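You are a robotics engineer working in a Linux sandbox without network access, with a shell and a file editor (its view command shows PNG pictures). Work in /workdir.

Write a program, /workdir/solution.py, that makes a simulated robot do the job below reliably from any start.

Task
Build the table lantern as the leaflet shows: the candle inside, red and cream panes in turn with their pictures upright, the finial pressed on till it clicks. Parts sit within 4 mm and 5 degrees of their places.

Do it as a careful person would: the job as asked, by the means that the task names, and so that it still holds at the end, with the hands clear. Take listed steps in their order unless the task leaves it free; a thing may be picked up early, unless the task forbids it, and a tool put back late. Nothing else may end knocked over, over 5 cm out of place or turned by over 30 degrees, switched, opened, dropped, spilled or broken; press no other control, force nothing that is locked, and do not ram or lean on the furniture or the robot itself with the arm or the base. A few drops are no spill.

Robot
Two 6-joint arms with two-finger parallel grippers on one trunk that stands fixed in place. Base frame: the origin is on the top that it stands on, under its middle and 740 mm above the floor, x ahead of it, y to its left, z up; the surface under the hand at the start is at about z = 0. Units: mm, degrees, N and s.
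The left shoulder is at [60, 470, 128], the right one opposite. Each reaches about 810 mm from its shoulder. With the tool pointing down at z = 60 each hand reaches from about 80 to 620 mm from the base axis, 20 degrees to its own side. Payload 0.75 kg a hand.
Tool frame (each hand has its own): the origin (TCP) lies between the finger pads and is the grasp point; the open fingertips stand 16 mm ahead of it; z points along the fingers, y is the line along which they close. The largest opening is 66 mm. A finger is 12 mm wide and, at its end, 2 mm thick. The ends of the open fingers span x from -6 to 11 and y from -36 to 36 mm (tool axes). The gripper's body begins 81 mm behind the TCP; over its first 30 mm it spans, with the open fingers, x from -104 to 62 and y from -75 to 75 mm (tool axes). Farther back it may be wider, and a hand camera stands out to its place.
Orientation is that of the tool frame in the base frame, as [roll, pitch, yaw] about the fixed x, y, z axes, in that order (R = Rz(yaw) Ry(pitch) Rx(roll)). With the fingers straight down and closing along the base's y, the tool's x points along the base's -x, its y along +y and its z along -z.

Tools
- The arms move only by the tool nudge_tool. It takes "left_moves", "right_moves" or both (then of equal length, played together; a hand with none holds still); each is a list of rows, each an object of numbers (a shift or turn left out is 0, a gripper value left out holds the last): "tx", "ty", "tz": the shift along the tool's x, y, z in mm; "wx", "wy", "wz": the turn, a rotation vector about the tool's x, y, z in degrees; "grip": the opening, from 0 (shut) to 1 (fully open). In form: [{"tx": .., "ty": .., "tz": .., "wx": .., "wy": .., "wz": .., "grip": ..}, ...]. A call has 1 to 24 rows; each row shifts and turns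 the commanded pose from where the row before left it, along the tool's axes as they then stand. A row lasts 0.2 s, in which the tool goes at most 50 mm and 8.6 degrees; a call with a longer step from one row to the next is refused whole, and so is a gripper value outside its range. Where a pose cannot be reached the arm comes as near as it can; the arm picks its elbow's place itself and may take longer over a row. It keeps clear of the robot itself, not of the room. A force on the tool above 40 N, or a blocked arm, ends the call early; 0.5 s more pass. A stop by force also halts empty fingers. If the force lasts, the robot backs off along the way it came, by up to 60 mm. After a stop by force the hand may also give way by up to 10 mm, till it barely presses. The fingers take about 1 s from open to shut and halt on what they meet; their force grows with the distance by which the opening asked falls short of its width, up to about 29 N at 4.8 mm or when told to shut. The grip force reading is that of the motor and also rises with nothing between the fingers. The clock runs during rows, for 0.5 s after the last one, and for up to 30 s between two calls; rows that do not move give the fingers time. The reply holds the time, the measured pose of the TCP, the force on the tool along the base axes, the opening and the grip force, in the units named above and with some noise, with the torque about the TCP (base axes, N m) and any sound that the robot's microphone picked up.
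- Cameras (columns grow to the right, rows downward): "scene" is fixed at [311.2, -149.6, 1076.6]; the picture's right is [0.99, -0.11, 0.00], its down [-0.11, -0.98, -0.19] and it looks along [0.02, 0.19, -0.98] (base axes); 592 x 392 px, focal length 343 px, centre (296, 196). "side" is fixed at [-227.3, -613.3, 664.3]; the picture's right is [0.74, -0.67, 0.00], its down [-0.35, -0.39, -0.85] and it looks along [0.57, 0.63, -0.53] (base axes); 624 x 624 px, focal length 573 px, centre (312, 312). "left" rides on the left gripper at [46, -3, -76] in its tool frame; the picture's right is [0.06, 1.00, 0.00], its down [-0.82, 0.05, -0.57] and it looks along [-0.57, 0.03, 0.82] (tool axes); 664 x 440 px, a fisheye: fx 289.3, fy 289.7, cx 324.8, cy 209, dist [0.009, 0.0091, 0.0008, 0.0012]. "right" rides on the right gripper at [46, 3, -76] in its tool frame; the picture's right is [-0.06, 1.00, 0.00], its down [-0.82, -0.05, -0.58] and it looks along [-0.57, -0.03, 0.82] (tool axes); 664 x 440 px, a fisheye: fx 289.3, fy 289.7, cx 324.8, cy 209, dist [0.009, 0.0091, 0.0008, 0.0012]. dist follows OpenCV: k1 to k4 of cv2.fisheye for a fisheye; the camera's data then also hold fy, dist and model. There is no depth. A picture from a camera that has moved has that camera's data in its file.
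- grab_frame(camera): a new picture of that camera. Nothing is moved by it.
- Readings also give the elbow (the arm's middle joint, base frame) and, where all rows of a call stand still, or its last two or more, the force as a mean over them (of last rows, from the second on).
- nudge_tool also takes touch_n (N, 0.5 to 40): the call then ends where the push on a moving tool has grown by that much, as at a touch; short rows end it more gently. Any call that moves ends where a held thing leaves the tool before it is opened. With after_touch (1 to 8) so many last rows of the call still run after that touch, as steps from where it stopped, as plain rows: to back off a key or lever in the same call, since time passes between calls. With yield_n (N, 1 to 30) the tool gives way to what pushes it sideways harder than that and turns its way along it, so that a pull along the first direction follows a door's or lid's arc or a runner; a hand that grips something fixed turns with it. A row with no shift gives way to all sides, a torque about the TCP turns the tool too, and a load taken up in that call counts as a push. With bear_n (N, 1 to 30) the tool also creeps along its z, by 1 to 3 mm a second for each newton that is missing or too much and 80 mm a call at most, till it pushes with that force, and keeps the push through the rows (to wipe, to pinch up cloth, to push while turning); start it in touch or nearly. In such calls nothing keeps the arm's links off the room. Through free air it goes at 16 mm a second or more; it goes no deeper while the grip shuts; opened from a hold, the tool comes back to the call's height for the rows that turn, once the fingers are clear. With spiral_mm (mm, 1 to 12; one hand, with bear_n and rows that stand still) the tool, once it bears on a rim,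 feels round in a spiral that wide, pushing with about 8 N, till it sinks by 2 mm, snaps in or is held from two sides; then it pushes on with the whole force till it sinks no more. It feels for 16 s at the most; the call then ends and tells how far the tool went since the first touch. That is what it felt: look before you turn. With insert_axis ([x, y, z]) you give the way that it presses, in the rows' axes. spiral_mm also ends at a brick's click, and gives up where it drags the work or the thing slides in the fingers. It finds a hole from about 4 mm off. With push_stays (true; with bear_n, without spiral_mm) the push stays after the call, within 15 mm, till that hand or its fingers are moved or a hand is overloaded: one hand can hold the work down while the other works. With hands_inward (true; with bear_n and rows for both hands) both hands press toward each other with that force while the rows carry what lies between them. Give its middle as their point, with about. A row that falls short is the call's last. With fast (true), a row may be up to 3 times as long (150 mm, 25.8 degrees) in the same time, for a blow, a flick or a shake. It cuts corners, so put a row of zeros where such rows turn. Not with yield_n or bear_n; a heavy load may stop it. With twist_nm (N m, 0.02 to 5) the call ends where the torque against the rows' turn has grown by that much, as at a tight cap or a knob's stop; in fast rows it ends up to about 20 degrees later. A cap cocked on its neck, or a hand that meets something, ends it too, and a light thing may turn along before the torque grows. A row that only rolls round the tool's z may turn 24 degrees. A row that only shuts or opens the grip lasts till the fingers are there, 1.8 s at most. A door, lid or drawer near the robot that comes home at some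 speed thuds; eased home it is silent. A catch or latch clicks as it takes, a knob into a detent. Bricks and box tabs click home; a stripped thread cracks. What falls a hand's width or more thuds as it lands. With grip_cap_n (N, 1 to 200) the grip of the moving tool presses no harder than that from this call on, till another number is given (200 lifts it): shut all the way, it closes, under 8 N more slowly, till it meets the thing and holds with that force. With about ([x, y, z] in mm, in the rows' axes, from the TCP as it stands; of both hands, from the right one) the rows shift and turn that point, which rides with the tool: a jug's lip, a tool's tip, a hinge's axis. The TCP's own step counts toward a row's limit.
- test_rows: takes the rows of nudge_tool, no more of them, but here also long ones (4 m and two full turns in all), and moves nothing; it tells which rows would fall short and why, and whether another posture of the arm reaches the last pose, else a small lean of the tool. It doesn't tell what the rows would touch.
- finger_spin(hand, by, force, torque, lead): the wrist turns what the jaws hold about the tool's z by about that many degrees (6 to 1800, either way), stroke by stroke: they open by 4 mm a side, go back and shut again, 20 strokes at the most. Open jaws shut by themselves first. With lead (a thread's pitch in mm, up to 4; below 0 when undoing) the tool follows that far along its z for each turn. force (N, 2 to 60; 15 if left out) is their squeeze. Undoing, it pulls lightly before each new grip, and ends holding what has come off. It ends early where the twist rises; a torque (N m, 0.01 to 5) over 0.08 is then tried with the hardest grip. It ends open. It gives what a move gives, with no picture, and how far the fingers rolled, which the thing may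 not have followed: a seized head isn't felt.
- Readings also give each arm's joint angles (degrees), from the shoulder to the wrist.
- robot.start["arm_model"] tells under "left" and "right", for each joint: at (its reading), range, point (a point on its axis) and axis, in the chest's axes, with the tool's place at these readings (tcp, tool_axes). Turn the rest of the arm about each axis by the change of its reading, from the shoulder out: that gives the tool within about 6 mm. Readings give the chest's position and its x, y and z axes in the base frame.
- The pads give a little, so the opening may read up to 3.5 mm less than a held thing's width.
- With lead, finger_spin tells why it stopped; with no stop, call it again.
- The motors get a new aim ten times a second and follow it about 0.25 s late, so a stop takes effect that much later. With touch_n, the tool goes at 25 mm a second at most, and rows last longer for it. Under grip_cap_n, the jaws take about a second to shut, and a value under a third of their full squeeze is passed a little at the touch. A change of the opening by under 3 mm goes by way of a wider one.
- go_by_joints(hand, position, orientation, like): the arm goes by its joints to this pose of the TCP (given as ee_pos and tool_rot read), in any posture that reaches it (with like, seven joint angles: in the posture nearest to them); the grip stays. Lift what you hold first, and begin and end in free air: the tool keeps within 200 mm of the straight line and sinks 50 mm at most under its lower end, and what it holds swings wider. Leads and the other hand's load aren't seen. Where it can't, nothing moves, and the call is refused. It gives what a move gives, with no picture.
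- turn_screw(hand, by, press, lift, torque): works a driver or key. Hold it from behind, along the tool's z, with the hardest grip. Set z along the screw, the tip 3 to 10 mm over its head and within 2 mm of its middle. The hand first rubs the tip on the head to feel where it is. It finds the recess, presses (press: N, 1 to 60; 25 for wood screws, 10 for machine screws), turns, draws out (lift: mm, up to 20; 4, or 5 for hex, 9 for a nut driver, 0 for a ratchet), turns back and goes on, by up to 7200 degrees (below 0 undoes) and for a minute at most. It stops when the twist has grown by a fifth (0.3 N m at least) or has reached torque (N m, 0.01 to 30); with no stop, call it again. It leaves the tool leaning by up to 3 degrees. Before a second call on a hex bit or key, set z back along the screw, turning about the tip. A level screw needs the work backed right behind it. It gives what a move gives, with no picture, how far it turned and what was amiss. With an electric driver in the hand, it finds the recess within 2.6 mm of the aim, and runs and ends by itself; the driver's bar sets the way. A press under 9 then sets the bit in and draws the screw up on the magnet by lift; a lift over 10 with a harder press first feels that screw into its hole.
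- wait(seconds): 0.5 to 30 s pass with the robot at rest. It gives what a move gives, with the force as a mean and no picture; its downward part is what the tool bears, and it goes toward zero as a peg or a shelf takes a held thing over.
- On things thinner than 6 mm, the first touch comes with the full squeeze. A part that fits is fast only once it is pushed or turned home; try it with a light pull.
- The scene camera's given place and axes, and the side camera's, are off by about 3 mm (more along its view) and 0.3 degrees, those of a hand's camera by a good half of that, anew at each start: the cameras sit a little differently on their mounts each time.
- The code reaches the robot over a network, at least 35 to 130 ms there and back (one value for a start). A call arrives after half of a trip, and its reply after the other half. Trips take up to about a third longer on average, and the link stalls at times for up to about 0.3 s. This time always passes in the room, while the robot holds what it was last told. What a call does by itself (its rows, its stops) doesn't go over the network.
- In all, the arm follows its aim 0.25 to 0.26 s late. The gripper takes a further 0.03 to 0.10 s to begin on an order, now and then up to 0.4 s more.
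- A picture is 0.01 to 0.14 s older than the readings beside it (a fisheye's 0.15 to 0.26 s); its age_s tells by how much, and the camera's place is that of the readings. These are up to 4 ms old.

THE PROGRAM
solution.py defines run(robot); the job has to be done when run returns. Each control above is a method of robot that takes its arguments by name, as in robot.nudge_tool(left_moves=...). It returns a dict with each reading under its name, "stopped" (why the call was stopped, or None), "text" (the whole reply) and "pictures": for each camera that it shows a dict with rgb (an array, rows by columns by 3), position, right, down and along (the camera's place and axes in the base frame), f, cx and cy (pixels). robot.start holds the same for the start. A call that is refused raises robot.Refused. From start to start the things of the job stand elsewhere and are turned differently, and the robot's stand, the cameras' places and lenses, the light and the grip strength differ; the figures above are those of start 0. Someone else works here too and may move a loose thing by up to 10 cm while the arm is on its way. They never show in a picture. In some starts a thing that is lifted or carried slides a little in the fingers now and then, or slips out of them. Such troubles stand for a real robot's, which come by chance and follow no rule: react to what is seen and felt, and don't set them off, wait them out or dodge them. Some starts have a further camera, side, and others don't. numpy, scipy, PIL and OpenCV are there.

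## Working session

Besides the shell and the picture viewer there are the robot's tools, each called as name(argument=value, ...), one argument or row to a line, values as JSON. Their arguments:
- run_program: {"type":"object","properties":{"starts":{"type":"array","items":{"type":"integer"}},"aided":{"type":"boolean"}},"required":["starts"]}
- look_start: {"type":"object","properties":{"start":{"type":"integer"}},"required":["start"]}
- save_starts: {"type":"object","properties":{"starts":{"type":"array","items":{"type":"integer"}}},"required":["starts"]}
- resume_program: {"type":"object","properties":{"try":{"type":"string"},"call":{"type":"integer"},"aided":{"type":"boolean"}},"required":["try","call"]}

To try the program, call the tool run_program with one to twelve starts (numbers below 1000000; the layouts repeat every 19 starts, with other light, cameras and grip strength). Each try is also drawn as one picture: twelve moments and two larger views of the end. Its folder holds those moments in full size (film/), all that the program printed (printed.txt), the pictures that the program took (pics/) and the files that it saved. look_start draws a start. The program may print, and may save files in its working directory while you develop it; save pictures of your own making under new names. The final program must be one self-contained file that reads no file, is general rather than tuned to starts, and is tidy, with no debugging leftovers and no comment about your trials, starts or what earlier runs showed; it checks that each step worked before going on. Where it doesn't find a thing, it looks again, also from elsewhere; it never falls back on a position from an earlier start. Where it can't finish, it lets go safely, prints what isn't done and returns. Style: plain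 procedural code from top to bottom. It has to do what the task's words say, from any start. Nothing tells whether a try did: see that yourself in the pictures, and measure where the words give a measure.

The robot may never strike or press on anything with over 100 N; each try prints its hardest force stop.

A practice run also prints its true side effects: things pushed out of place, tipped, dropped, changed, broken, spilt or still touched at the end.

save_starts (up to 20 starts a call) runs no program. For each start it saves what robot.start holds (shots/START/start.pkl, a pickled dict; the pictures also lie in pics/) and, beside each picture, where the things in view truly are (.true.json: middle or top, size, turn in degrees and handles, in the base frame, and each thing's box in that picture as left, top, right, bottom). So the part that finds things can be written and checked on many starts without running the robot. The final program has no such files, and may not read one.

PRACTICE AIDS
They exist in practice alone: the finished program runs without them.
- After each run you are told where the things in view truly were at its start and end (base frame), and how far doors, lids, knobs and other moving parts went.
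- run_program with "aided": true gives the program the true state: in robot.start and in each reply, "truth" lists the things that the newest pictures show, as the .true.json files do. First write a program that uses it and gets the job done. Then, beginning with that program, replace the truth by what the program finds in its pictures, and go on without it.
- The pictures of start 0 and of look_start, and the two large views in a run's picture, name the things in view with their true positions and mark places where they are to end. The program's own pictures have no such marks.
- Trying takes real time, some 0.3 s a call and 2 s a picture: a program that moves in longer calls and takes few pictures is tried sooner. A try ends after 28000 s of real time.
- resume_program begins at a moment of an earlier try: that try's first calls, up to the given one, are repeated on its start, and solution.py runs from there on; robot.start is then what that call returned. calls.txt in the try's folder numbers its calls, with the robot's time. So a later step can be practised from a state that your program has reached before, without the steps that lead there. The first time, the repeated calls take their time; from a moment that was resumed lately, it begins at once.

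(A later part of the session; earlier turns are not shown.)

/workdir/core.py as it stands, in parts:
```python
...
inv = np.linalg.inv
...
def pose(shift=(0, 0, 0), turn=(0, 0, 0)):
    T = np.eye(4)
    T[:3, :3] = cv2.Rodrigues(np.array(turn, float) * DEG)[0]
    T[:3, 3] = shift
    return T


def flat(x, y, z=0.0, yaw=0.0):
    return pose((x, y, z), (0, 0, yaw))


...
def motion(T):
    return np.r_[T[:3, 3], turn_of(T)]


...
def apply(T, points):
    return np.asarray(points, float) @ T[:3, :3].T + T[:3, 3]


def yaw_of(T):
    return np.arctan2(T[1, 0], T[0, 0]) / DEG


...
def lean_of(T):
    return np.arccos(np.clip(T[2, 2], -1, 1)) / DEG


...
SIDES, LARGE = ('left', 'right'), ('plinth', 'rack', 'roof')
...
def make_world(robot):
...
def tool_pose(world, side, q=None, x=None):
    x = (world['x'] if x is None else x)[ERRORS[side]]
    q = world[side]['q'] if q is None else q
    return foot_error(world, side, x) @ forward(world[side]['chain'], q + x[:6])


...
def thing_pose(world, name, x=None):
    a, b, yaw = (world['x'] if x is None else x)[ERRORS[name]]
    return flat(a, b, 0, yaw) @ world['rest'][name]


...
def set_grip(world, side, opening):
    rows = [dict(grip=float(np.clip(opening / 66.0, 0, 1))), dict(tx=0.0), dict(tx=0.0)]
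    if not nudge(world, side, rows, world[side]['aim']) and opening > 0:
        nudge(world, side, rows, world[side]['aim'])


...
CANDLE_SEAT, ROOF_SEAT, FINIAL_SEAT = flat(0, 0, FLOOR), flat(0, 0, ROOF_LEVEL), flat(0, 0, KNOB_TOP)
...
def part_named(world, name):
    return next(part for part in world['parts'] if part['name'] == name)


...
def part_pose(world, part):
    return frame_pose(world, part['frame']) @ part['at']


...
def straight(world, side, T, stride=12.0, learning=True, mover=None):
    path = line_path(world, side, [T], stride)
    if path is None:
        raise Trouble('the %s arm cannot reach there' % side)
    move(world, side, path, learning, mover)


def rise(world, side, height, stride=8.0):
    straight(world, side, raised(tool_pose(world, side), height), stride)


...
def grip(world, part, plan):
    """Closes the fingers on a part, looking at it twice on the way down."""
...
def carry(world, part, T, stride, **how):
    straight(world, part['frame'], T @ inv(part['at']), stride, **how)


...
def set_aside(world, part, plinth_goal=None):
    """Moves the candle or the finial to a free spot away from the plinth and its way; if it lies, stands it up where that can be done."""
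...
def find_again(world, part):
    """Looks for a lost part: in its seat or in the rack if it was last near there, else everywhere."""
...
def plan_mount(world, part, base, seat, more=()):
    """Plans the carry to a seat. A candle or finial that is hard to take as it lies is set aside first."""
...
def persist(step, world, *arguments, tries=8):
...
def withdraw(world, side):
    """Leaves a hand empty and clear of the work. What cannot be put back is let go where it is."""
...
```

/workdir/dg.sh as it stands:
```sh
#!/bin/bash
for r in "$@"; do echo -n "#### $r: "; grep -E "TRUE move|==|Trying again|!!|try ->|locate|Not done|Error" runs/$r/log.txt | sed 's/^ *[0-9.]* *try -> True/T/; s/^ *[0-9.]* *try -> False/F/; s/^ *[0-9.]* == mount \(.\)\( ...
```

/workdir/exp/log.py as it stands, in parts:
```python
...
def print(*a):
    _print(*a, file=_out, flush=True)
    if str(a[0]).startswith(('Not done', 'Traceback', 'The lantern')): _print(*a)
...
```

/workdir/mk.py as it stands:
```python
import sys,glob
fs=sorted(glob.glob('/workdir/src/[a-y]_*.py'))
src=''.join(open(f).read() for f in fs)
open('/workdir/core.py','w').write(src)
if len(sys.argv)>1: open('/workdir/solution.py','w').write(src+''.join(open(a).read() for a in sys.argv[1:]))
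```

View /workdir/runs/021_start198/film.png

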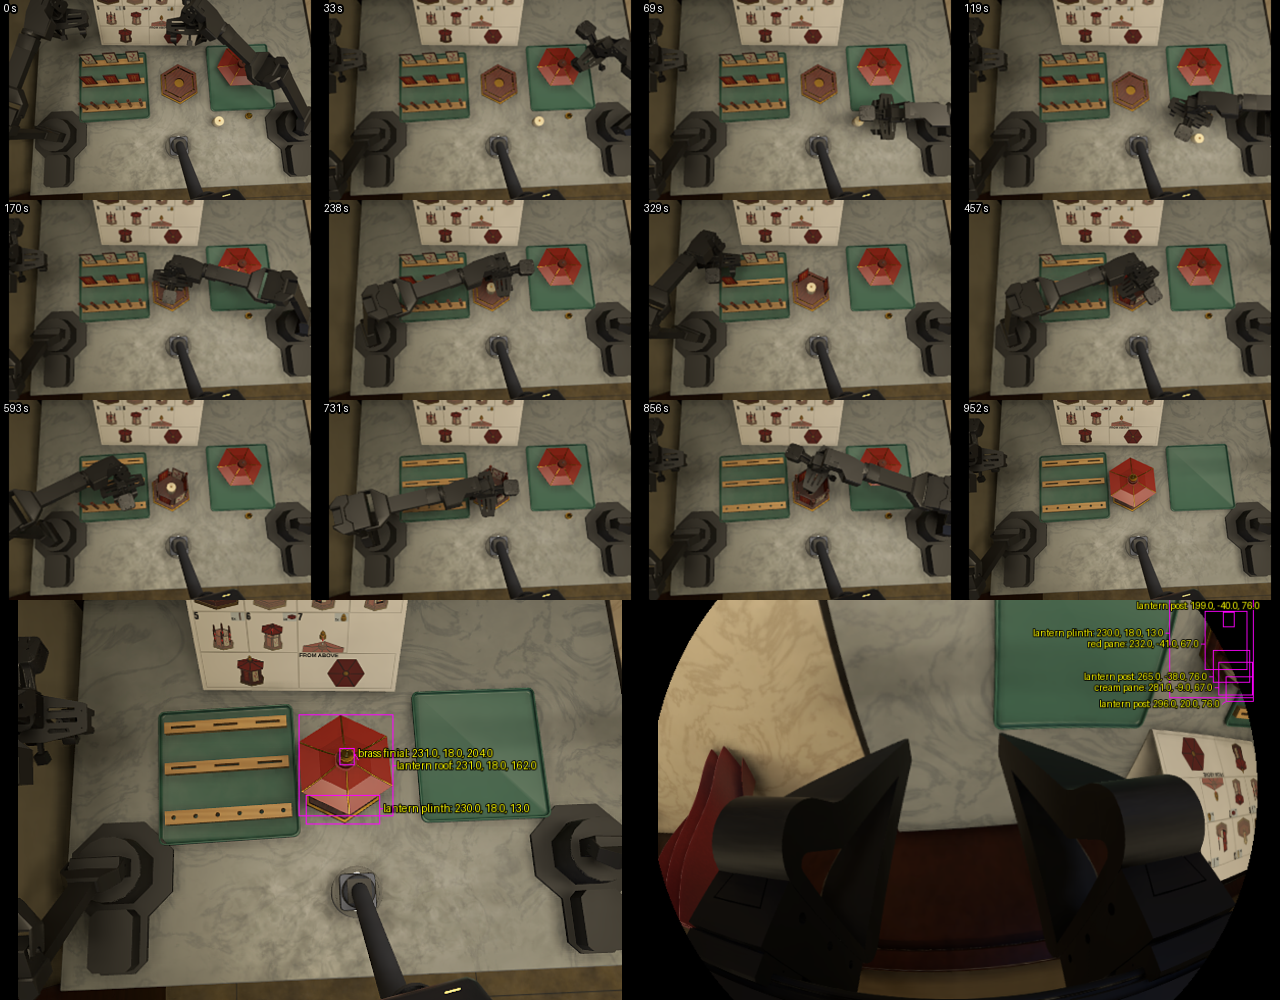

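```bash
cd /workdir; cat > exp/drop.py <<'E'


# ---- practice only: fumble parts on purpose
def fumble(world, part, rng, tilt):
    side = part['frame']
    if tilt:
        straight(world, side, tool_pose(world, side) @ pose(turn=(rng.choice([-1, 1]) * rng.uniform(0, 25), -tilt, 0)), 12)
    set_grip(world, side, 66); set_grip(world, side, 0)
    rise(world, side, 10)
def run(robot):
    global lift_off
    world = make_world(robot)
    rng = np.random.default_rng(int(abs(robot.start['right_ee_pos'][0]) * 10))
    real, todo = lift_off, {'candle': 35, 'finial': 30}
    def lift_off(world, part):
        real(world, part)
        if part['name'] in todo:
            fumble(world, part, rng, todo.pop(part['name']))
    try:
        persist(survey, world, tries=3)
        for step in (make_room, mount_candle):
            persist(step, world)
    except Trouble as t: print('Not done', t)
    try:
        try: set_aside(world, part_named(world, 'finial'))
        except Trouble as t: print('Trying again:', t)
        persist(ready_finial, world)
        print('The lantern: finial ready', part_pose(world, part_named(world, 'finial'))[:3, 2:])
    except Trouble as t: print('Not done', t)
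    try:
        roof = part_named(world, 'roof')
        grip(world, roof, plan_mount(world, roof, thing_pose(world, 'plinth'), ROOF_SEAT)); lift_off(world, roof)
        home = thing_pose(world, 'roof'); inside = apply(inv(world['tray']), home[:3, 3])
        goal = apply(world['tray'], (inside[0] - 20, -rng.uniform(70, 125), 15))
        carry(world, roof, flat(*goal[:2], 60, yaw_of(part_pose(world, roof))), 12)
        carry(world, roof, flat(*goal, yaw_of(part_pose(world, roof))), 5)
        try: fumble(world, roof, rng, 0)
        except Trouble as t: print('Trying again:', t)
        def again(world):
            if not roof['found']: find_again(world, roof)
            print('The lantern: roof', motion(part_pose(world, roof)), lean_of(part_pose(world, roof)))
            grip(world, roof, plan_mount(world, roof, thing_pose(world, 'plinth'), ROOF_SEAT)); lift_off(world, roof)
            print('The lantern: roof in hand', motion(inv(roof['grasped']) @ roof['at']))
        persist(again, world, tries=3)
        roof['home'] = None, home
    except Trouble as t: print('Not done', t)
    for side in SIDES: withdraw(world, side)
E
python3 mk.py exp/drop.py exp/log.py
```

```text
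(no output)
```

run_program(
  starts=[1,4,6,14,16],
  aided=true,
)

```text
start 1: the program ran to its end; ended at 466 s after 315 calls; force stops 0; side effects: none; picture: runs/022_start1/film.png
truly, at the start (base frame, mm): lantern plinth middle [329.0, -9.0, 13.0], turned -79.0 degrees; battery candle middle [139.0, -270.0, 38.0], turned 69.0 degrees; lantern post middle [241.0, 372.0, 69.0], turned -90.0 degrees; red pane middle [346.0, 350.0, 62.0], turned -90.0 degrees; lantern post middle [241.0, 327.0, 69.0], turned -90.0 degrees; cream pane middle [436.0, 350.0, 62.0], turned -90.0 degrees; lantern post middle [241.0, 282.0, 69.0], turned -90.0 degrees; red pane middle [346.0, 260.0, 62.0], turned -90.0 degrees; lantern post middle [241.0, 237.0, 69.0], turned -90.0 degrees; cream pane middle [436.0, 260.0, 62.0], turned -90.0 degrees; lantern post middle [241.0, 192.0, 69.0], turned -90.0 degrees; red pane middle [346.0, 170.0, 62.0], turned -90.0 degrees; lantern post middle [241.0, 147.0, 69.0], turned -90.0 degrees; cream pane middle [436.0, 170.0, 62.0], turned -90.0 degrees; lantern roof middle [320.0, -324.0, 41.0], turned 123.0 degrees; brass finial middle [456.0, -95.0, 20.0], turned 2.0 degrees
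truly, at the end (base frame, mm): lantern plinth middle [262.0, 12.0, 13.0], turned -80.0 degrees; battery candle middle [139.0, -270.0, 38.0], turned 69.0 degrees; lantern post middle [241.0, 372.0, 69.0], turned -90.0 degrees; red pane middle [346.0, 350.0, 62.0], turned -90.0 degrees; lantern post middle [241.0, 327.0, 69.0], turned -90.0 degrees; cream pane middle [436.0, 350.0, 62.0], turned -90.0 degrees; lantern post middle [241.0, 282.0, 69.0], turned -90.0 degrees; red pane middle [346.0, 260.0, 62.0], turned -90.0 degrees; lantern post middle [241.0, 237.0, 69.0], turned -90.0 degrees; cream pane middle [436.0, 260.0, 62.0], turned -90.0 degrees; lantern post middle [241.0, 192.0, 69.0], turned -90.0 degrees; red pane middle [346.0, 170.0, 62.0], turned -90.0 degrees; lantern post middle [241.0, 147.0, 69.0], turned -90.0 degrees; cream pane middle [436.0, 170.0, 62.0], turned -90.0 degrees; lantern roof middle [321.0, -324.0, 41.0], turned 3.0 degrees; brass finial middle [480.0, -59.0, 12.0], turned 1.0 degrees
Not done the plinth is not within easy reach
Not done neither arm can move the finial
The lantern: roof [ 307.88 -367.39   24.27    0.06   -0.27  122.89] 0.227588363353826
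The lantern: roof [ 305.74 -368.81   11.44   -4.11    0.04    2.24] 4.109740456111065
The lantern: roof in hand [-0.1   0.05 -0.07 -0.01  0.    0.01]

start 4: the program ran to its end; ended at 509 s after 308 calls; force stops 0; side effects: none; picture: runs/022_start4/film.png
truly, at the start (base frame, mm): lantern plinth middle [367.0, 33.0, 13.0], turned -64.0 degrees; battery candle middle [164.0, 56.0, 38.0], turned 98.0 degrees; lantern post middle [291.0, 422.0, 69.0], turned -90.0 degrees; red pane middle [396.0, 400.0, 62.0], turned -90.0 degrees; lantern post middle [291.0, 377.0, 69.0], turned -90.0 degrees; cream pane middle [486.0, 400.0, 62.0], turned -90.0 degrees; lantern post middle [291.0, 332.0, 69.0], turned -90.0 degrees; red pane middle [396.0, 310.0, 62.0], turned -90.0 degrees; lantern post middle [291.0, 287.0, 69.0], turned -90.0 degrees; cream pane middle [486.0, 310.0, 62.0], turned -90.0 degrees; lantern post middle [291.0, 242.0, 69.0], turned -90.0 degrees; red pane middle [396.0, 220.0, 62.0], turned -90.0 degrees; lantern post middle [291.0, 197.0, 69.0], turned -90.0 degrees; cream pane middle [486.0, 220.0, 62.0], turned -90.0 degrees; lantern roof middle [425.0, -219.0, 41.0], turned 100.0 degrees; brass finial middle [201.0, -138.0, 20.0], turned 74.0 degrees
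truly, at the end (base frame, mm): lantern plinth middle [289.0, 32.0, 13.0], turned -65.0 degrees; battery candle middle [289.0, 32.0, 48.0], turned -174.0 degrees; lantern post middle [291.0, 422.0, 69.0], turned -90.0 degrees; red pane middle [396.0, 400.0, 62.0], turned -90.0 degrees; lantern post middle [291.0, 377.0, 69.0], turned -90.0 degrees; cream pane middle [486.0, 400.0, 62.0], turned -90.0 degrees; lantern post middle [291.0, 332.0, 69.0], turned -90.0 degrees; red pane middle [396.0, 310.0, 62.0], turned -90.0 degrees; lantern post middle [291.0, 287.0, 69.0], turned -90.0 degrees; cream pane middle [486.0, 310.0, 62.0], turned -90.0 degrees; lantern post middle [291.0, 242.0, 69.0], turned -90.0 degrees; red pane middle [396.0, 220.0, 62.0], turned -90.0 degrees; lantern post middle [291.0, 197.0, 69.0], turned -90.0 degrees; cream pane middle [486.0, 220.0, 62.0], turned -90.0 degrees; lantern roof middle [428.0, -221.0, 41.0], turned 40.0 degrees; brass finial middle [227.0, -50.0, 11.0], turned -115.0 degrees
Not done neither arm can move the finial
The lantern: roof [ 405.11 -323.33   27.02    0.25   -0.27   40.86] 0.35868166624609027
The lantern: roof [ 410.98 -323.29   10.48   -4.11   -0.99  -18.59] 4.211377099834822
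The lantern: roof in hand [ 0.53 -2.1  -0.11 -0.04 -0.33  0.35]

start 6: the program ran to its end; ended at 527 s after 326 calls; force stops 0; side effects: none; picture: runs/022_start6/film.png
truly, at the start (base frame, mm): lantern plinth middle [229.0, -12.0, 13.0], turned -20.0 degrees; battery candle middle [-12.0, -195.0, 38.0], turned -121.0 degrees; lantern post middle [191.0, 372.0, 69.0], turned -90.0 degrees; red pane middle [296.0, 350.0, 62.0], turned -90.0 degrees; lantern post middle [191.0, 327.0, 69.0], turned -90.0 degrees; cream pane middle [386.0, 350.0, 62.0], turned -90.0 degrees; lantern post middle [191.0, 282.0, 69.0], turned -90.0 degrees; red pane middle [296.0, 260.0, 62.0], turned -90.0 degrees; lantern post middle [191.0, 237.0, 69.0], turned -90.0 degrees; cream pane middle [386.0, 260.0, 62.0], turned -90.0 degrees; lantern post middle [191.0, 192.0, 69.0], turned -90.0 degrees; red pane middle [296.0, 170.0, 62.0], turned -90.0 degrees; lantern post middle [191.0, 147.0, 69.0], turned -90.0 degrees; cream pane middle [386.0, 170.0, 62.0], turned -90.0 degrees; lantern roof middle [323.0, -280.0, 41.0], turned -90.0 degrees; brass finial middle [204.0, -281.0, 25.0], turned 78.0 degrees
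truly, at the end (base frame, mm): lantern plinth middle [185.0, 10.0, 13.0], turned -21.0 degrees; battery candle middle [184.0, 9.0, 48.0], turned -64.0 degrees; lantern post middle [191.0, 372.0, 69.0], turned -90.0 degrees; red pane middle [296.0, 350.0, 62.0], turned -90.0 degrees; lantern post middle [191.0, 327.0, 69.0], turned -90.0 degrees; cream pane middle [386.0, 350.0, 62.0], turned -90.0 degrees; lantern post middle [191.0, 282.0, 69.0], turned -90.0 degrees; red pane middle [296.0, 260.0, 62.0], turned -90.0 degrees; lantern post middle [191.0, 237.0, 69.0], turned -90.0 degrees; cream pane middle [386.0, 260.0, 62.0], turned -90.0 degrees; lantern post middle [191.0, 192.0, 69.0], turned -90.0 degrees; red pane middle [296.0, 170.0, 62.0], turned -90.0 degrees; lantern post middle [191.0, 147.0, 69.0], turned -90.0 degrees; cream pane middle [386.0, 170.0, 62.0], turned -90.0 degrees; lantern roof middle [306.0, -375.0, 47.0], turned -92.0 degrees; brass finial middle [224.0, -323.0, 16.0], turned 13.0 degrees
Not done neither arm can move the finial
The lantern: roof [ 309.89 -375.59   24.58    0.56   -0.11   29.81] 0.5638251766303325
The lantern: roof [ 304.88 -373.95    5.      0.      0.    -32.72] 0.0
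The lantern: roof [ 308.55 -375.29    5.      0.      0.    -32.17] 0.0
Not done the roof slipped out of the fingers

start 14: the program ran to its end; ended at 950 s after 694 calls; force stops 0; side effects: none; picture: runs/022_start14/film.png
truly, at the start (base frame, mm): lantern plinth middle [184.0, 33.0, 13.0], turned -25.0 degrees; battery candle middle [143.0, -148.0, 38.0], turned 14.0 degrees; lantern post middle [241.0, 422.0, 69.0], turned -90.0 degrees; red pane middle [346.0, 400.0, 62.0], turned -90.0 degrees; lantern post middle [241.0, 377.0, 69.0], turned -90.0 degrees; cream pane middle [436.0, 400.0, 62.0], turned -90.0 degrees; lantern post middle [241.0, 332.0, 69.0], turned -90.0 degrees; red pane middle [346.0, 310.0, 62.0], turned -90.0 degrees; lantern post middle [241.0, 287.0, 69.0], turned -90.0 degrees; cream pane middle [436.0, 310.0, 62.0], turned -90.0 degrees; lantern post middle [241.0, 242.0, 69.0], turned -90.0 degrees; red pane middle [346.0, 220.0, 62.0], turned -90.0 degrees; lantern post middle [241.0, 197.0, 69.0], turned -90.0 degrees; cream pane middle [436.0, 220.0, 62.0], turned -90.0 degrees; lantern roof middle [373.0, -230.0, 41.0], turned -90.0 degrees; brass finial middle [388.0, 76.0, 20.0], turned 88.0 degrees
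truly, at the end (base frame, mm): lantern plinth middle [184.0, 33.0, 13.0], turned -25.0 degrees; battery candle middle [184.0, 33.0, 48.0], turned 32.0 degrees; lantern post middle [241.0, 422.0, 69.0], turned -90.0 degrees; red pane middle [346.0, 400.0, 62.0], turned -90.0 degrees; lantern post middle [241.0, 377.0, 69.0], turned -90.0 degrees; cream pane middle [436.0, 400.0, 62.0], turned -90.0 degrees; lantern post middle [241.0, 332.0, 69.0], turned -90.0 degrees; red pane middle [346.0, 310.0, 62.0], turned -90.0 degrees; lantern post middle [241.0, 287.0, 69.0], turned -90.0 degrees; cream pane middle [436.0, 310.0, 62.0], turned -90.0 degrees; lantern post middle [241.0, 242.0, 69.0], turned -90.0 degrees; red pane middle [346.0, 220.0, 62.0], turned -90.0 degrees; lantern post middle [241.0, 197.0, 69.0], turned -90.0 degrees; cream pane middle [436.0, 220.0, 62.0], turned -90.0 degrees; lantern roof middle [372.0, -230.0, 41.0], turned -150.0 degrees; brass finial middle [6.0, 166.0, 20.0], turned -173.0 degrees
The lantern: finial ready [[  0.    -1.19]
 [  0.   162.97]
 [  1.     3.12]]
The lantern: roof [ 354.45 -330.47   23.95    0.17   -0.3    30.42] 0.3386249983173345
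The lantern: roof [ 357.7  -332.93   11.56   -4.28   -1.63  -29.39] 4.529186778010488
The lantern: roof in hand [ 0.18 -0.24  0.18 -0.01 -0.23 -0.12]

start 16: the program ran to its end; ended at 179 s after 97 calls; force stops 0; side effects: none; picture: runs/022_start16/film.png
truly, at the start (base frame, mm): lantern plinth middle [338.0, 37.0, 13.0], turned -85.0 degrees; battery candle middle [177.0, 47.0, 38.0], turned 89.0 degrees; lantern post middle [228.0, 416.0, 69.0], turned -87.0 degrees; red pane middle [334.0, 399.0, 62.0], turned -87.0 degrees; lantern post middle [230.0, 371.0, 69.0], turned -87.0 degrees; cream pane middle [423.0, 403.0, 62.0], turned -87.0 degrees; lantern post middle [232.0, 326.0, 69.0], turned -87.0 degrees; red pane middle [338.0, 309.0, 62.0], turned -87.0 degrees; lantern post middle [234.0, 281.0, 69.0], turned -87.0 degrees; cream pane middle [428.0, 313.0, 62.0], turned -87.0 degrees; lantern post middle [236.0, 236.0, 69.0], turned -87.0 degrees; red pane middle [342.0, 219.0, 62.0], turned -87.0 degrees; lantern post middle [238.0, 192.0, 69.0], turned -87.0 degrees; cream pane middle [432.0, 223.0, 62.0], turned -87.0 degrees; lantern roof middle [274.0, -213.0, 41.0], turned -2.0 degrees; brass finial middle [177.0, -323.0, 25.0], turned 147.0 degrees
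truly, at the end (base frame, mm): lantern plinth middle [283.0, 42.0, 13.0], turned -83.0 degrees; battery candle middle [135.0, 31.0, 19.0], turned 95.0 degrees; lantern post middle [228.0, 416.0, 69.0], turned -87.0 degrees; red pane middle [334.0, 399.0, 62.0], turned -87.0 degrees; lantern post middle [230.0, 371.0, 69.0], turned -87.0 degrees; cream pane middle [423.0, 403.0, 62.0], turned -87.0 degrees; lantern post middle [232.0, 326.0, 69.0], turned -87.0 degrees; red pane middle [338.0, 309.0, 62.0], turned -87.0 degrees; lantern post middle [234.0, 281.0, 69.0], turned -87.0 degrees; cream pane middle [428.0, 313.0, 62.0], turned -87.0 degrees; lantern post middle [236.0, 236.0, 69.0], turned -87.0 degrees; red pane middle [342.0, 219.0, 62.0], turned -87.0 degrees; lantern post middle [238.0, 192.0, 69.0], turned -87.0 degrees; cream pane middle [432.0, 223.0, 62.0], turned -87.0 degrees; lantern roof middle [274.0, -213.0, 41.0], turned -2.0 degrees; brass finial middle [177.0, -323.0, 25.0], turned 147.0 degrees
Not done the left arm has no clear way
Not done the left arm has no clear way
Not done the left arm has no clear way
Traceback (most recent call last):
  File "solution.py", line 2321, in run
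    try: _run(_Robot(robot))
         ~~~~^^^^^^^^^^^^^^^
  File "solution.py", line 2241, in run
    for side in SIDES: withdraw(world, side)
                       ~~~~~~~~^^^^^^^^^^^^^
  File "solution.py", line 2174, in withdraw
    persist(park, world, side, tries=3)
    ~~~~~~~^^^^^^^^^^^^^^^^^^^^^^^^^^^^
  File "solution.py", line 2135, in persist
    return step(world, *arguments)
  File "solution.py", line 1316, in park
    go_round(world, side, park_pose(world, side))
    ~~~~~~~~^^^^^^^^^^^^^^^^^^^^^^^^^^^^^^^^^^^^^
  File "solution.py", line 2258, in outer
    r = inner(*a, **k)
  File "solution.py", line 1281, in go_round
    raise Trouble('the %s arm has no clear way' % side)
<run_path>.Trouble: the left arm has no clear way
```

```bash
cd /workdir; grep -vE "fit |tray|settle|travel" runs/022_start1/log.txt | cut -c1-200 | sed -n 8,75p
```

```text
  62.6 locate candle
  62.6 confirm_small candle [ 140.  -267.5]
    loose candle (array([ 143.96, -265.67,   -1.74]), array([0., 0., 1.]))
  68.0 survey [   0.      0.04   -0.48   -2.89    2.22   -0.65    0.82   -0.81   -2.04    0.04    0.03    0.01    0.14   -0.06    0.89    0.06   -0.05   -0.      0.34    0.7    -0.87    0.96   -1.23  
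   -0.48    1.08    1.13   -0.1    -0.12   -0.09   -0.21   -0.26    0.68    0.05    0.07    0.03  331.16   -3.73  -18.9   345.78  265.1     0.32  327.21 -320.05    2.69] [('candle', array([ 143.96, -2
  68.0 drag_plinth [250.  25.]
  70.5   grip right 66 66.0
  81.4   go_on [ 1.47 -0.29 -0.21  0.02 -0.3  -0.21] [-0.5, 0.7, 2.4]
  82.8   grip right 0 52.5
  89.7   go_on [-1.25 -3.42 -0.44 -0.81 -0.38 -0.53] [12.5, 4.0, 4.3]
  91.3   go_on [14.9  -9.36 -0.42 -0.61 -0.48 -0.54] [14.4, -1.5, 4.9]
  94.6   grip right 66 66.0
  99.3 TRUE move lantern plinth [329.0, -9.0, 13.0] -79.0 -> [263.0, 11.0, 13.0] -80.0 0
Trying again: the plinth is not within easy reach.
  99.3 drag_plinth [250.  25.]
 101.1   grip right 66 66.0
 110.6   go_on [ 0.75 -0.67  0.72 -0.04 -0.21 -0.04] [1.1, 1.1, 3.1]
 112.0   grip right 0 53.3
 114.6   go_on [12.6  -7.29 -0.06 -0.47 -0.17 -1.39] [0.1, -12.1, 3.7]
 116.3   go_on [15.46 -9.21 -0.08 -0.57 -0.37 -1.38] [5.2, -11.0, 7.1]
 119.0   grip right 66 66.0
Trying again: the plinth is not within easy reach.
 123.8 drag_plinth [250.  25.]
 125.5   grip right 66 66.0
 135.1   go_on [ 0.75 -0.18  0.91  0.04 -0.11 -0.2 ] [0.8, 1.5, 3.6]
 137.2   grip right 0 52.5
 139.9   go_on [12.05 -7.07  0.04 -0.44 -0.55 -0.59] [-0.4, -13.0, 1.7]
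 141.5   go_on [14.97 -9.02 -0.07 -0.58 -0.52 -0.69] [1.6, -17.9, 2.9]
 144.2   grip right 66 66.0
Trying again: the plinth is not within easy reach.
 149.0 drag_plinth [250.  25.]
 150.7   grip right 66 66.0
 160.2   go_on [ 0.18 -0.12  1.54  0.23  0.3   0.08] [0.4, 1.4, 3.2]
 161.7   grip right 0 53.0
 164.3   go_on [12.66 -7.13  0.25 -0.35 -0.34 -1.09] [2.0, -6.6, 4.2]
 165.9   go_on [15.57 -9.01  0.24 -0.45 -0.53 -1.09] [2.1, -17.6, 1.4]
 168.2   grip right 66 66.0
Trying again: the plinth is not within easy reach.
 173.4 drag_plinth [250.  25.]
 175.1   grip right 66 66.0
 184.6   go_on [ 0.1  -0.07 -0.39 -0.03  0.1  -0.  ] [1.3, 1.1, 3.3]
 186.1   grip right 0 53.3
 188.7   go_on [12.64 -6.99 -0.08 -0.63 -0.28 -1.28] [4.4, -3.1, 10.4]
 190.3   go_on [15.67 -8.85 -0.16 -0.45 -0.53 -1.09] [5.8, -11.5, 8.7]
 192.6   grip right 66 66.0
Trying again: the plinth is not within easy reach.
 197.4 drag_plinth [250.  25.]
 199.1   grip right 66 66.0
 210.1   go_on [-0.29 -0.07 -0.01 -0.23 -0.08 -0.03] [1.3, 1.2, 3.3]
 211.7   grip right 0 53.3
 214.4   go_on [12.69 -6.86  0.07 -0.25 -0.13 -1.39] [0.8, -12.3, 3.5]
 216.0   go_on [15.55 -8.58  0.11 -0.67 -0.56 -1.28] [1.7, -19.7, 4.1]
 218.2   grip right 66 66.0
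Trying again: the plinth is not within easy reach.
 223.4 drag_plinth [250.  25.]
 225.1   grip right 66 66.0
 234.7   go_on [ 0.6  -0.3   0.45  0.33 -0.1   0.02] [0.4, 1.5, 2.9]
 236.1   grip right 0 52.8
 238.8   go_on [12.25 -7.1   0.16 -0.36  0.01 -0.79] [-0.3, -11.4, 2.9]
 240.4   go_on [15.11 -8.9  -0.09 -0.73 -0.49 -0.78] [4.3, -13.9, 5.2]
 243.0   grip right 66 66.0
Trying again: the plinth is not within easy reach.
 247.8 drag_plinth [250.  25.]
 249.6   grip right 66 66.0
 260.5   go_on [-1.73  1.54  0.09  0.15  0.38  0.07] [0.7, 1.2, 2.1]
 261.9   grip right 0 53.3
 264.6   go_on [12.6  -7.23 -0.12 -0.17 -0.08 -1.39] [-1.5, -14.2, 1.9]
 266.2   go_on [15.47 -9.09 -0.28 -0.59 -0.51 -1.28] [2.2, -17.3, 3.2]
```

```bash
cd /workdir; grep -vE "fit |tray|settle" runs/022_start16/log.txt | cut -c1-200 | sed -n '/mount candle/,$p' | head -40
```

```text
 139.8 == mount candle
 139.8  plan candle 0.03 left top 10 0 15.0 -30
 141.7   grip left 62 62.0
 145.6   travel right [ 270. -470.  268.] [-3.53 -5.37 -1.27] [ -4. -35. 114.   2.  93.  -4.]
 149.4   travel left [176.  49. 117.] [ 1.89  1.46 -2.11] [79. 18. 89. -9. 73. 99.]
 157.7   grip left 0 36.3
 165.9   grip left 66 66.0
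 167.9   grip left 0 0.0
 171.0   grip left 62 61.7
Trying again: the candle slipped out of the fingers.
 171.0 == mount candle
 171.0 locate candle
Trying again: the left arm has no clear way.
 171.0 == mount candle
 171.0 locate candle
Trying again: the left arm has no clear way.
 171.0 == mount candle
 171.0 locate candle
Trying again: the left arm has no clear way.
 171.0 == mount candle
 171.0 locate candle
Trying again: the left arm has no clear way.
 171.0 == mount candle
 171.0 locate candle
Trying again: the left arm has no clear way.
 171.0 == mount candle
 171.0 locate candle
Trying again: the left arm has no clear way.
 171.0 == mount candle
 171.0 locate candle
Not done the left arm has no clear way
 171.0 == set_aside finial
 171.0  plan finial 1.70 right ball 10 0 300.0 75
 174.9   grip right 32 32.0
Trying again: the left arm has no clear way
 174.9 locate finial
Trying again: the left arm has no clear way.
 174.9 locate finial
Trying again: the left arm has no clear way.
 174.9 locate finial
```

```bash
cd /workdir; ls runs/022_start1/film; grep -E "travel|settle|fit" runs/022_start1/log.txt | sed -n '/travel right \[2/,$p' | awk '$1+0>70 && $1+0<125 || /fit (1[2-7]) /' | cut -c1-180; python3 lg.py 022_start1 2 1.2 13 14 15 16
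```

```text
00_0s.png
01_25s.png
02_50s.png
03_74s.png
04_97s.png
05_121s.png
06_164s.png
07_204s.png
08_254s.png
09_317s.png
10_391s.png
11_466s.png
  73.7   travel right [361. -38. 100.] [ 0.13 -1.6  -0.76] [55. 37. 60. -1. 86. 15.]
     fit 12 plinth 1.00 281 [-0.16 -0.01 -0.31  0.02 -0.02 -0.03]
  78.1   settle [ 0.6  -0.24 -0.45] [-0.37 -0.11  0.07]
     fit 13 plinth 1.00 261 [-0.56  0.22 -0.24  0.04  0.04  0.01]
  98.2   travel right [249. -20. 171.] [-1.19 -0.13 -3.88] [67. 16. 82. -1. 69.  2.]
     fit 14 plinth 0.99 358 [-0.02 -0.51  0.12 -0.09 -0.03 -1.43]
 102.9   travel right [293. -19. 100.] [ 0.63 -1.32 -0.84] [62. 32. 68. -1. 82. 24.]
     fit 15 plinth 1.00 283 [ 0.09  0.11  0.14  0.03 -0.    0.1 ]
 107.3   settle [-0.11  0.61 -0.2 ] [-0.03 -0.18 -0.09]
     fit 16 plinth 1.00 265 [-0.13  0.36 -0.06  0.02  0.01  0.07]
 122.7   travel right [250. -19. 171.] [-2.54  0.71  0.09] [67. 15. 82. -1. 69.  2.]
     fit 17 plinth 0.99 354 [-1.05 -0.29  0.04 -0.12 -0.04 -0.03]
```

View /workdir/v/a.png

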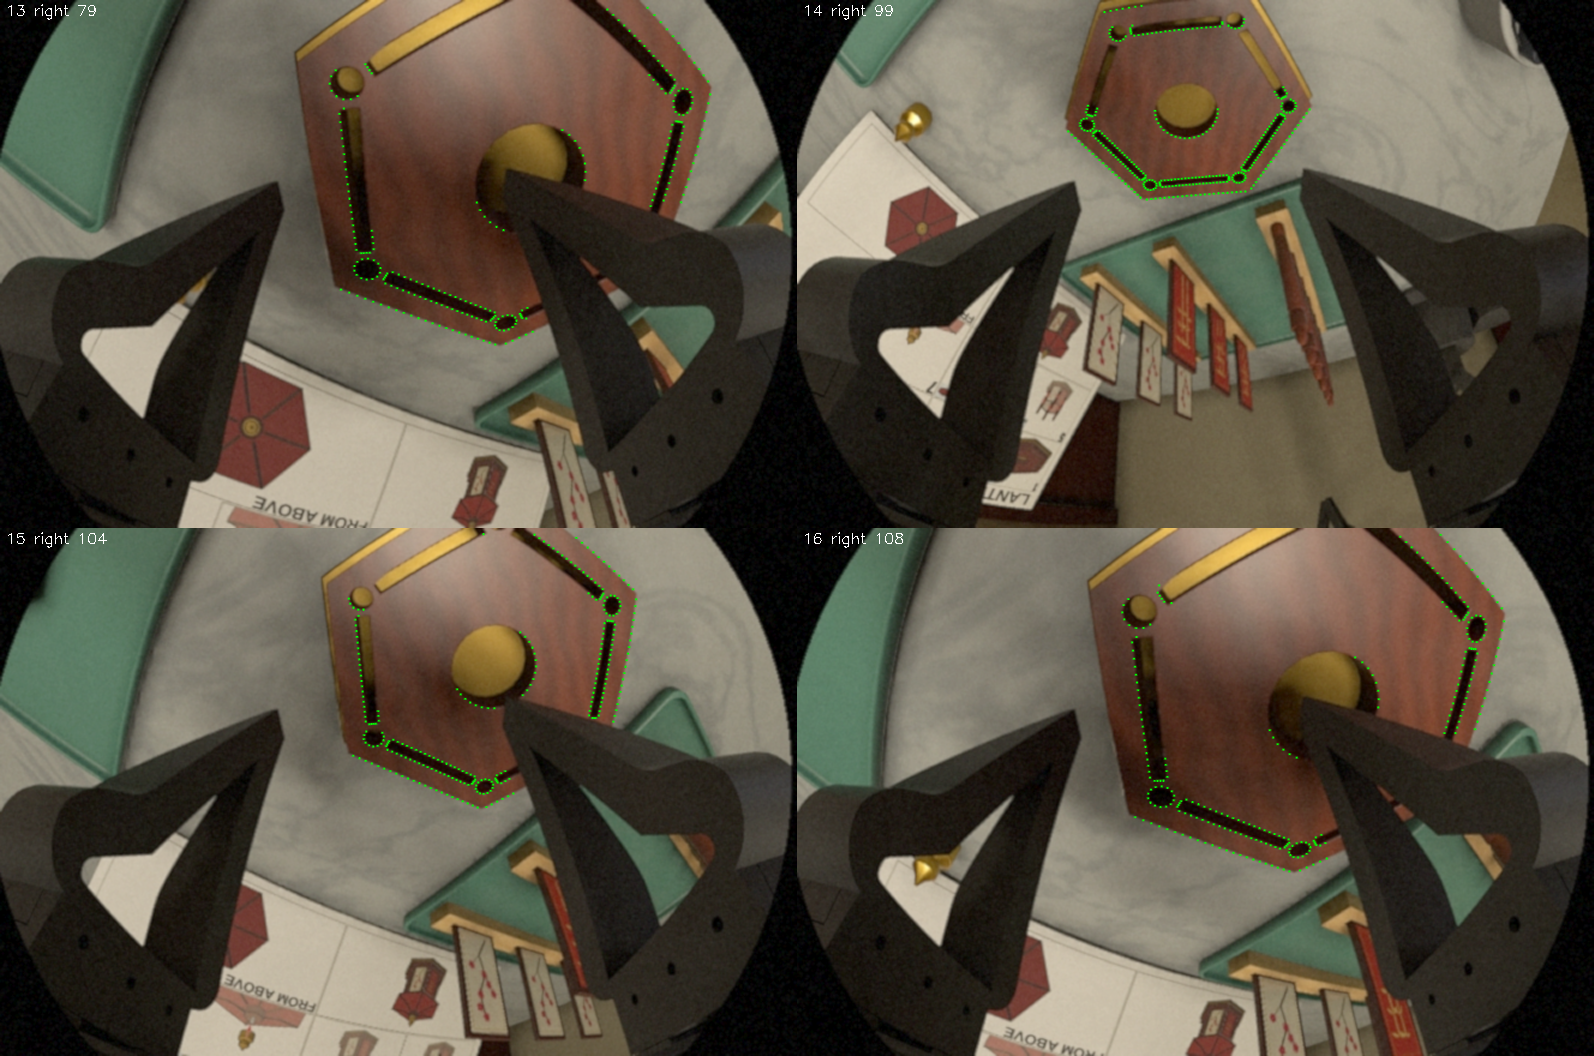

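View /workdir/runs/022_start1/film.png

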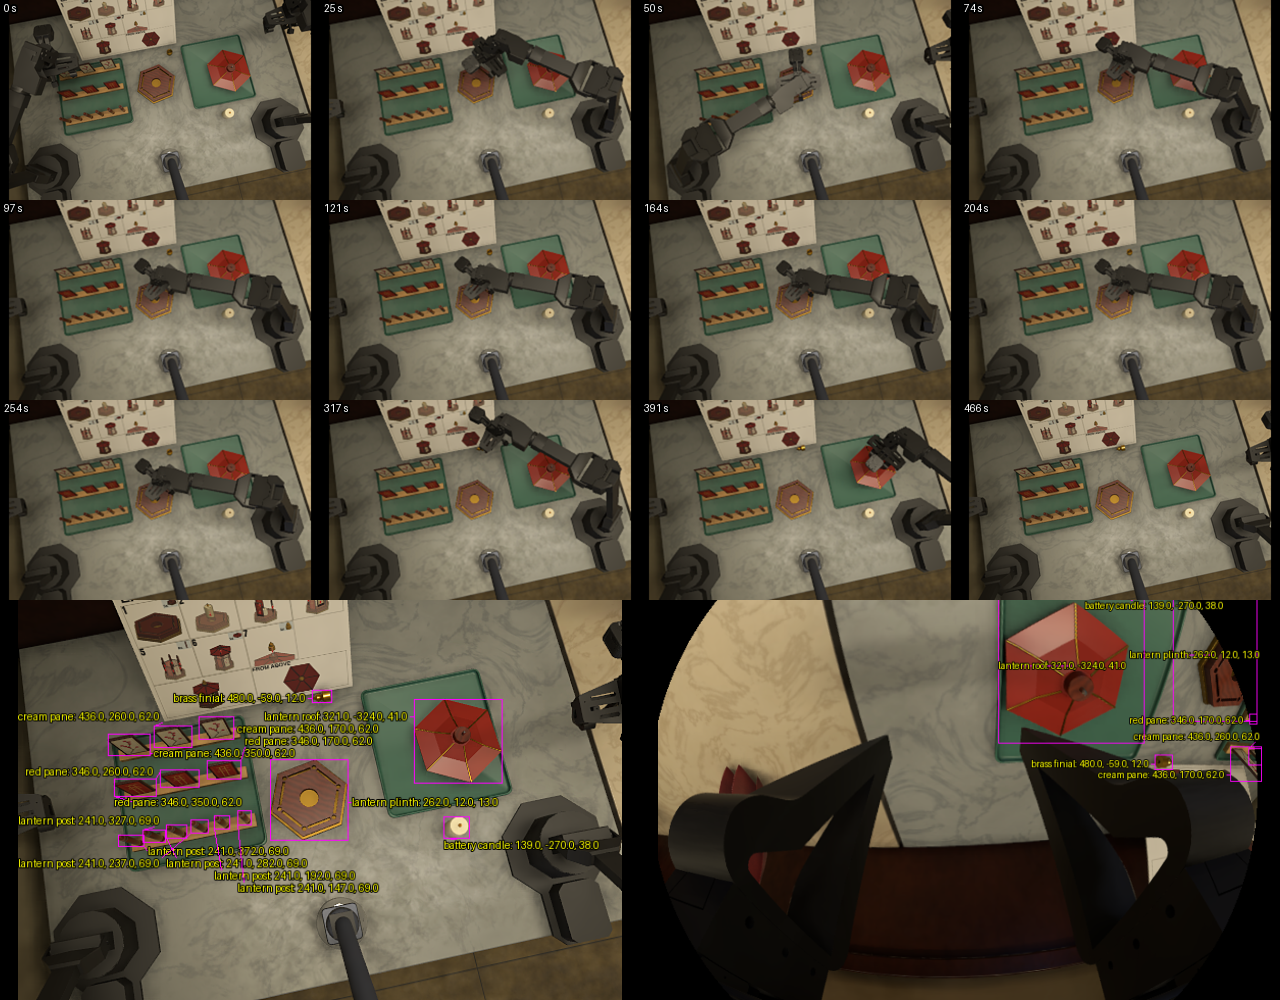

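```bash
cd /workdir; for r in runs/02[012]*; do echo "$r $(awk '/drag_plinth/{f=1} f&&/drag_plinth|travel right|travel left|go_on|grip|TRUE move lantern plinth/{print} /TRUE move lantern plinth/{if(f)exit}' $r/log.txt | sed 's/^ *[0-9.]* *//' | grep -vE 'grip.*66|^travel.*(268\.|17[0-9]\.)\]' | head -7 | sed 's/  */ /g; s/go_on//; s/TRUE move lantern plinth//; s/drag_plinth//' | awk '/^travel/{print $2; next} {print}' | tr '\n' '|' | cut -c1-330)"; done | sed 's/runs.//' | awk 'length>30'
```

```text
020_start190  [250. 20.]|left| [ 2.6 -0.23 6.23 -0.46 -0.39 0.02] [0.5, -1.9, 3.1]|grip left 0 52.1| [15.83 8. -0.68 0.49 -0.74 1.96] [16.8, -11.4, 3.6]| [ 3.2 2.14 -0.57 0.31 -0.1 1.01] [15.8, -10.9, 2.4]| [362.0, -28.0, 13.0] -86.0 -> [255.0, 25.0, 13.0] -86.0 0|
020_start191  [235. 20.]|right| [ 1.07 0.33 1.34 0.36 -0.21 0.09] [0.1, 1.6, 2.9]|grip right 0 53.4| [ 7.43 -4.09 -0.67 -0.47 -0.48 -2.72] [13.6, 4.4, 1.1]| [ 1.18 -2.47 -0.84 -0.56 0.04 -1.02] [11.3, -0.6, 2.9]| [329.0, -9.0, 13.0] -79.0 -> [236.0, 11.0, 13.0] -79.0 0|
020_start192  [280. 40.]|left| [ 0. -0.29 0.35 -0.14 0.09 0.29] [1.3, -1.2, 3.1]|grip left 0 52.9| [14.7 9.18 -0.67 0.72 -1. 2.99] [15.0, -6.0, 3.0]| [-0.26 2.23 -0.84 0.75 -0.13 0.74] [14.6, -2.1, 5.5]| [356.0, 37.0, 13.0] 84.0 -> [281.0, 42.0, 13.0] 84.0 0|
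020_start193  [240. 10.]|left| [-0.67 -0.56 -0.01 -0.03 0.04 -0.27] [0.7, -2.0, 2.6]|grip left 0 52.8| [14.51 7.2 -0.93 0.2 -0.86 1.85] [14.1, -11.6, 1.5]| [ 7.92 5.1 -0.87 0.89 -0.12 2.38] [13.7, -7.9, -2.3]| [289.0, -9.0, 13.0] -88.0 -> [242.0, 18.0, 13.0] -86.0 0|
020_start194  [280. 40.]|left| [-1.16 -1.52 3.38 -0.53 -0. -0.15] [0.4, 0.0, 2.8]|grip left 0 51.8| [12.72 9.75 -0.48 0.57 -0.83 2.75] [15.1, -6.4, 2.8]| [8.8 4.99 0.22 0.79 0.02 1.71] [15.2, -5.5, 0.2]| [367.0, 33.0, 13.0] -64.0 -> [293.0, 45.0, 13.0] -63.0 0|
020_start195  [235. 20.]|left| [ 1.4 -0.5 4.91 -0.05 -0.27 0.31] [1.1, -2.4, 2.4]|grip left 0 52.0| [10.83 4.53 -0.47 0.3 -0.66 1.08] [12.6, -17.3, 2.4]| [ 6.83 3.54 -0.56 0.4 -0.54 1.54] [13.3, -14.0, 3.2]| [292.0, -24.0, 13.0] -98.0 -> [245.0, 23.0, 13.0] -97.0 0|
020_start196  [225. 15.]|right| [0.31 0.46 3.62 0.07 0.01 0.08] [0.7, 1.4, 3.1]|grip right 0 52.6| [ 8.44 -3.46 -0.23 -0.6 -0.24 0.35] [-2.1, -16.4, 6.0]| [ 8.61 -4.43 -0.45 -0.39 -0.48 -0.55] [2.5, -14.4, 7.7]| [229.0, -12.0, 13.0] -20.0 -> [230.0, 10.0, 13.0] -21.0 0|
020_start197  [210. 10.]|right| [ 0.01 -0.95 0.41 -0.07 -0.12 -0.21] [1.5, 2.0, 4.4]|grip right 0 53.4| [ 24.63 -11.68 -0.91 -0.29 -0.95 -3.74] [15.7, 3.9, 4.6]| [-3.03 -0.43 -1.24 -0.4 -0.06 0.29] [13.5, 1.2, 2.8]| [252.0, -3.0, 13.0] 174.0 -> [201.0, 10.0, 13.0] 175.0 0|
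020_start198  [225. 15.]|left| [ 1.47 -0.59 1.26 0.07 -0.03 0.42] [0.1, -1.0, 3.1]|grip left 0 53.4| [ 9.19 3.21 -0.76 0.05 -0.55 1.09] [10.9, -15.0, -0.2]| [ 6.97 4.33 -0.53 0.48 -0.43 1.51] [12.9, -14.7, 1.3]| [260.0, -19.0, 13.0] 1.0 -> [230.0, 19.0, 13.0] 2.0 0|
020_start199  [225. 15.]|right| [ 0.96 0.26 2.77 0.07 -0.12 0.07] [0.7, 1.5, 2.9]|grip right 0 52.8| [ 0.86 1.48 0.28 0.16 -1.07 -1.83] [1.5, -12.8, 0.9]| [ 8.02 -3.44 -0.14 -0.03 -0.04 -1.03] [2.6, -17.1, 1.6]| [272.0, -28.0, 13.0] -81.0 -> [232.0, 13.0, 13.0] -81.0 0|
020_start200  [225. 15.]|left| [ 1.52 -0.48 3.32 -0.13 -0.18 0.15] [1.1, -2.3, 3.7]|grip left 0 52.6| [ 3.97 2.22 -0.01 0.21 -0.72 1.39] [14.0, -12.0, 0.8]| [-1.2 0.21 0.29 0.19 -0.07 0.33] [13.2, -9.4, 0.6]| [385.0, 3.0, 13.0] 87.0 -> [220.0, 17.0, 13.0] 86.0 0|
020_start201  [190. 45.]|right| [ 0.17 1.19 7.01 0.32 0.12 -0.2 ] [-0.2, -4.1, 1.6]|grip right 0 51.8| [-9.9 2.17 -0.11 -0.47 0.46 2.48] [-11.0, -21.9, 0.7]| [-10.46 3.64 0. 0.24 0.3 2.19] [-10.8, -12.2, 0.6]| [173.0, 41.0, 13.0] -29.0 -> [178.0, 47.0, 13.0] -27.0 0|
021_start106  [190. 45.]|right| [-0.43 0.22 3.07 0.43 -0.07 0.27] [0.6, 1.7, 3.7]|grip right 0 52.7| [-9.3 0.27 -0.37 -0.76 0.59 1.47] [-10.2, -20.5, 4.2]| [-9.92 2.83 -0.29 -0.27 0.37 2.39] [-10.3, -17.1, 5.9]| [173.0, 41.0, 13.0] -29.0 -> [177.0, 45.0, 13.0] -27.0 0|
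021_start190  [250. 20.]|left| [ 1.6 -0.05 4.64 -0.21 -0.36 0.18] [1.1, -1.2, 3.1]|grip left 0 51.7| [16.2 8.56 0.08 0.08 -0.68 2.07] [15.4, -12.9, 2.8]| [ 5.99 3.58 0.48 0.43 -0.2 1.5 ] [16.4, -7.4, 4.9]| [362.0, -28.0, 13.0] -86.0 -> [257.0, 26.0, 13.0] -86.0 0|
021_start193  [240. 15.]|left| [ 0.47 -0.83 -0.1 -0.42 -0.18 -0.11] [0.8, -2.3, 2.5]|grip left 0 52.3| [13.97 6.56 -0.92 0.2 -0.77 1.76] [13.7, -10.7, 2.1]| [10.44 5.3 -0.85 1. -0.16 1.68] [16.8, -11.9, 4.1]| [289.0, -9.0, 13.0] -88.0 -> [245.0, 21.0, 13.0] -88.0 0|
021_start197  [225. 15.]|right| [-0.11 -0.57 0.05 -0.02 -0.28 0.02] [0.5, 1.3, 3.7]|grip right 0 53.4| [18.24 -8.16 -0.33 -0.52 -0.62 -1.52] [4.4, -13.2, -0.4]| [-0.31 1.02 -0.35 -0.33 -0.43 0.39] [7.2, -8.9, 0.7]| [252.0, -3.0, 13.0] 174.0 -> [218.0, 17.0, 13.0] 176.0 0|
021_start198  [225. 15.]|left| [-0.47 -0.46 1.63 -0.17 -0.24 -0.07] [1.2, -0.9, 3.3]|grip left 0 53.0| [ 8.82 3.58 -0.27 0.13 -0.6 1.19] [11.5, -15.6, 2.7]| [ 7.83 3.19 -0.43 0.51 -0.56 1.5 ] [13.3, -12.9, 2.6]| [260.0, -19.0, 13.0] 1.0 -> [230.0, 18.0, 13.0] 2.0 0|
022_start1  [250. 25.]|right| [ 1.47 -0.29 -0.21 0.02 -0.3 -0.21] [-0.5, 0.7, 2.4]|grip right 0 52.5| [-1.25 -3.42 -0.44 -0.81 -0.38 -0.53] [12.5, 4.0, 4.3]| [14.9 -9.36 -0.42 -0.61 -0.48 -0.54] [14.4, -1.5, 4.9]| [329.0, -9.0, 13.0] -79.0 -> [263.0, 11.0, 13.0] -80.0 0|
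022_start16  [295. 40.]|right| [338.0, 37.0, 13.0] -85.0 -> [396.0, 14.0, 13.0] -84.0 0|
022_start4  [280. 40.]|right| [ 1.1 0.89 3.8 0.15 -0.13 -0.03] [0.6, 1.7, 3.0]|grip right 0 52.1| [ 23.06 -12.88 -1.72 -0.74 -0.84 -3.64] [15.7, 7.1, -2.7]| [ 2.54 -2.92 -1.93 -0.79 0.25 -1.51] [12.8, 2.2, 0.8]| [367.0, 33.0, 13.0] -64.0 -> [289.0, 32.0, 13.0] -65.0 0|
022_start6  [225. 15.]|right| [229.0, -12.0, 13.0] -20.0 -> [153.0, -10.0, 13.0] -21.0 0|
```

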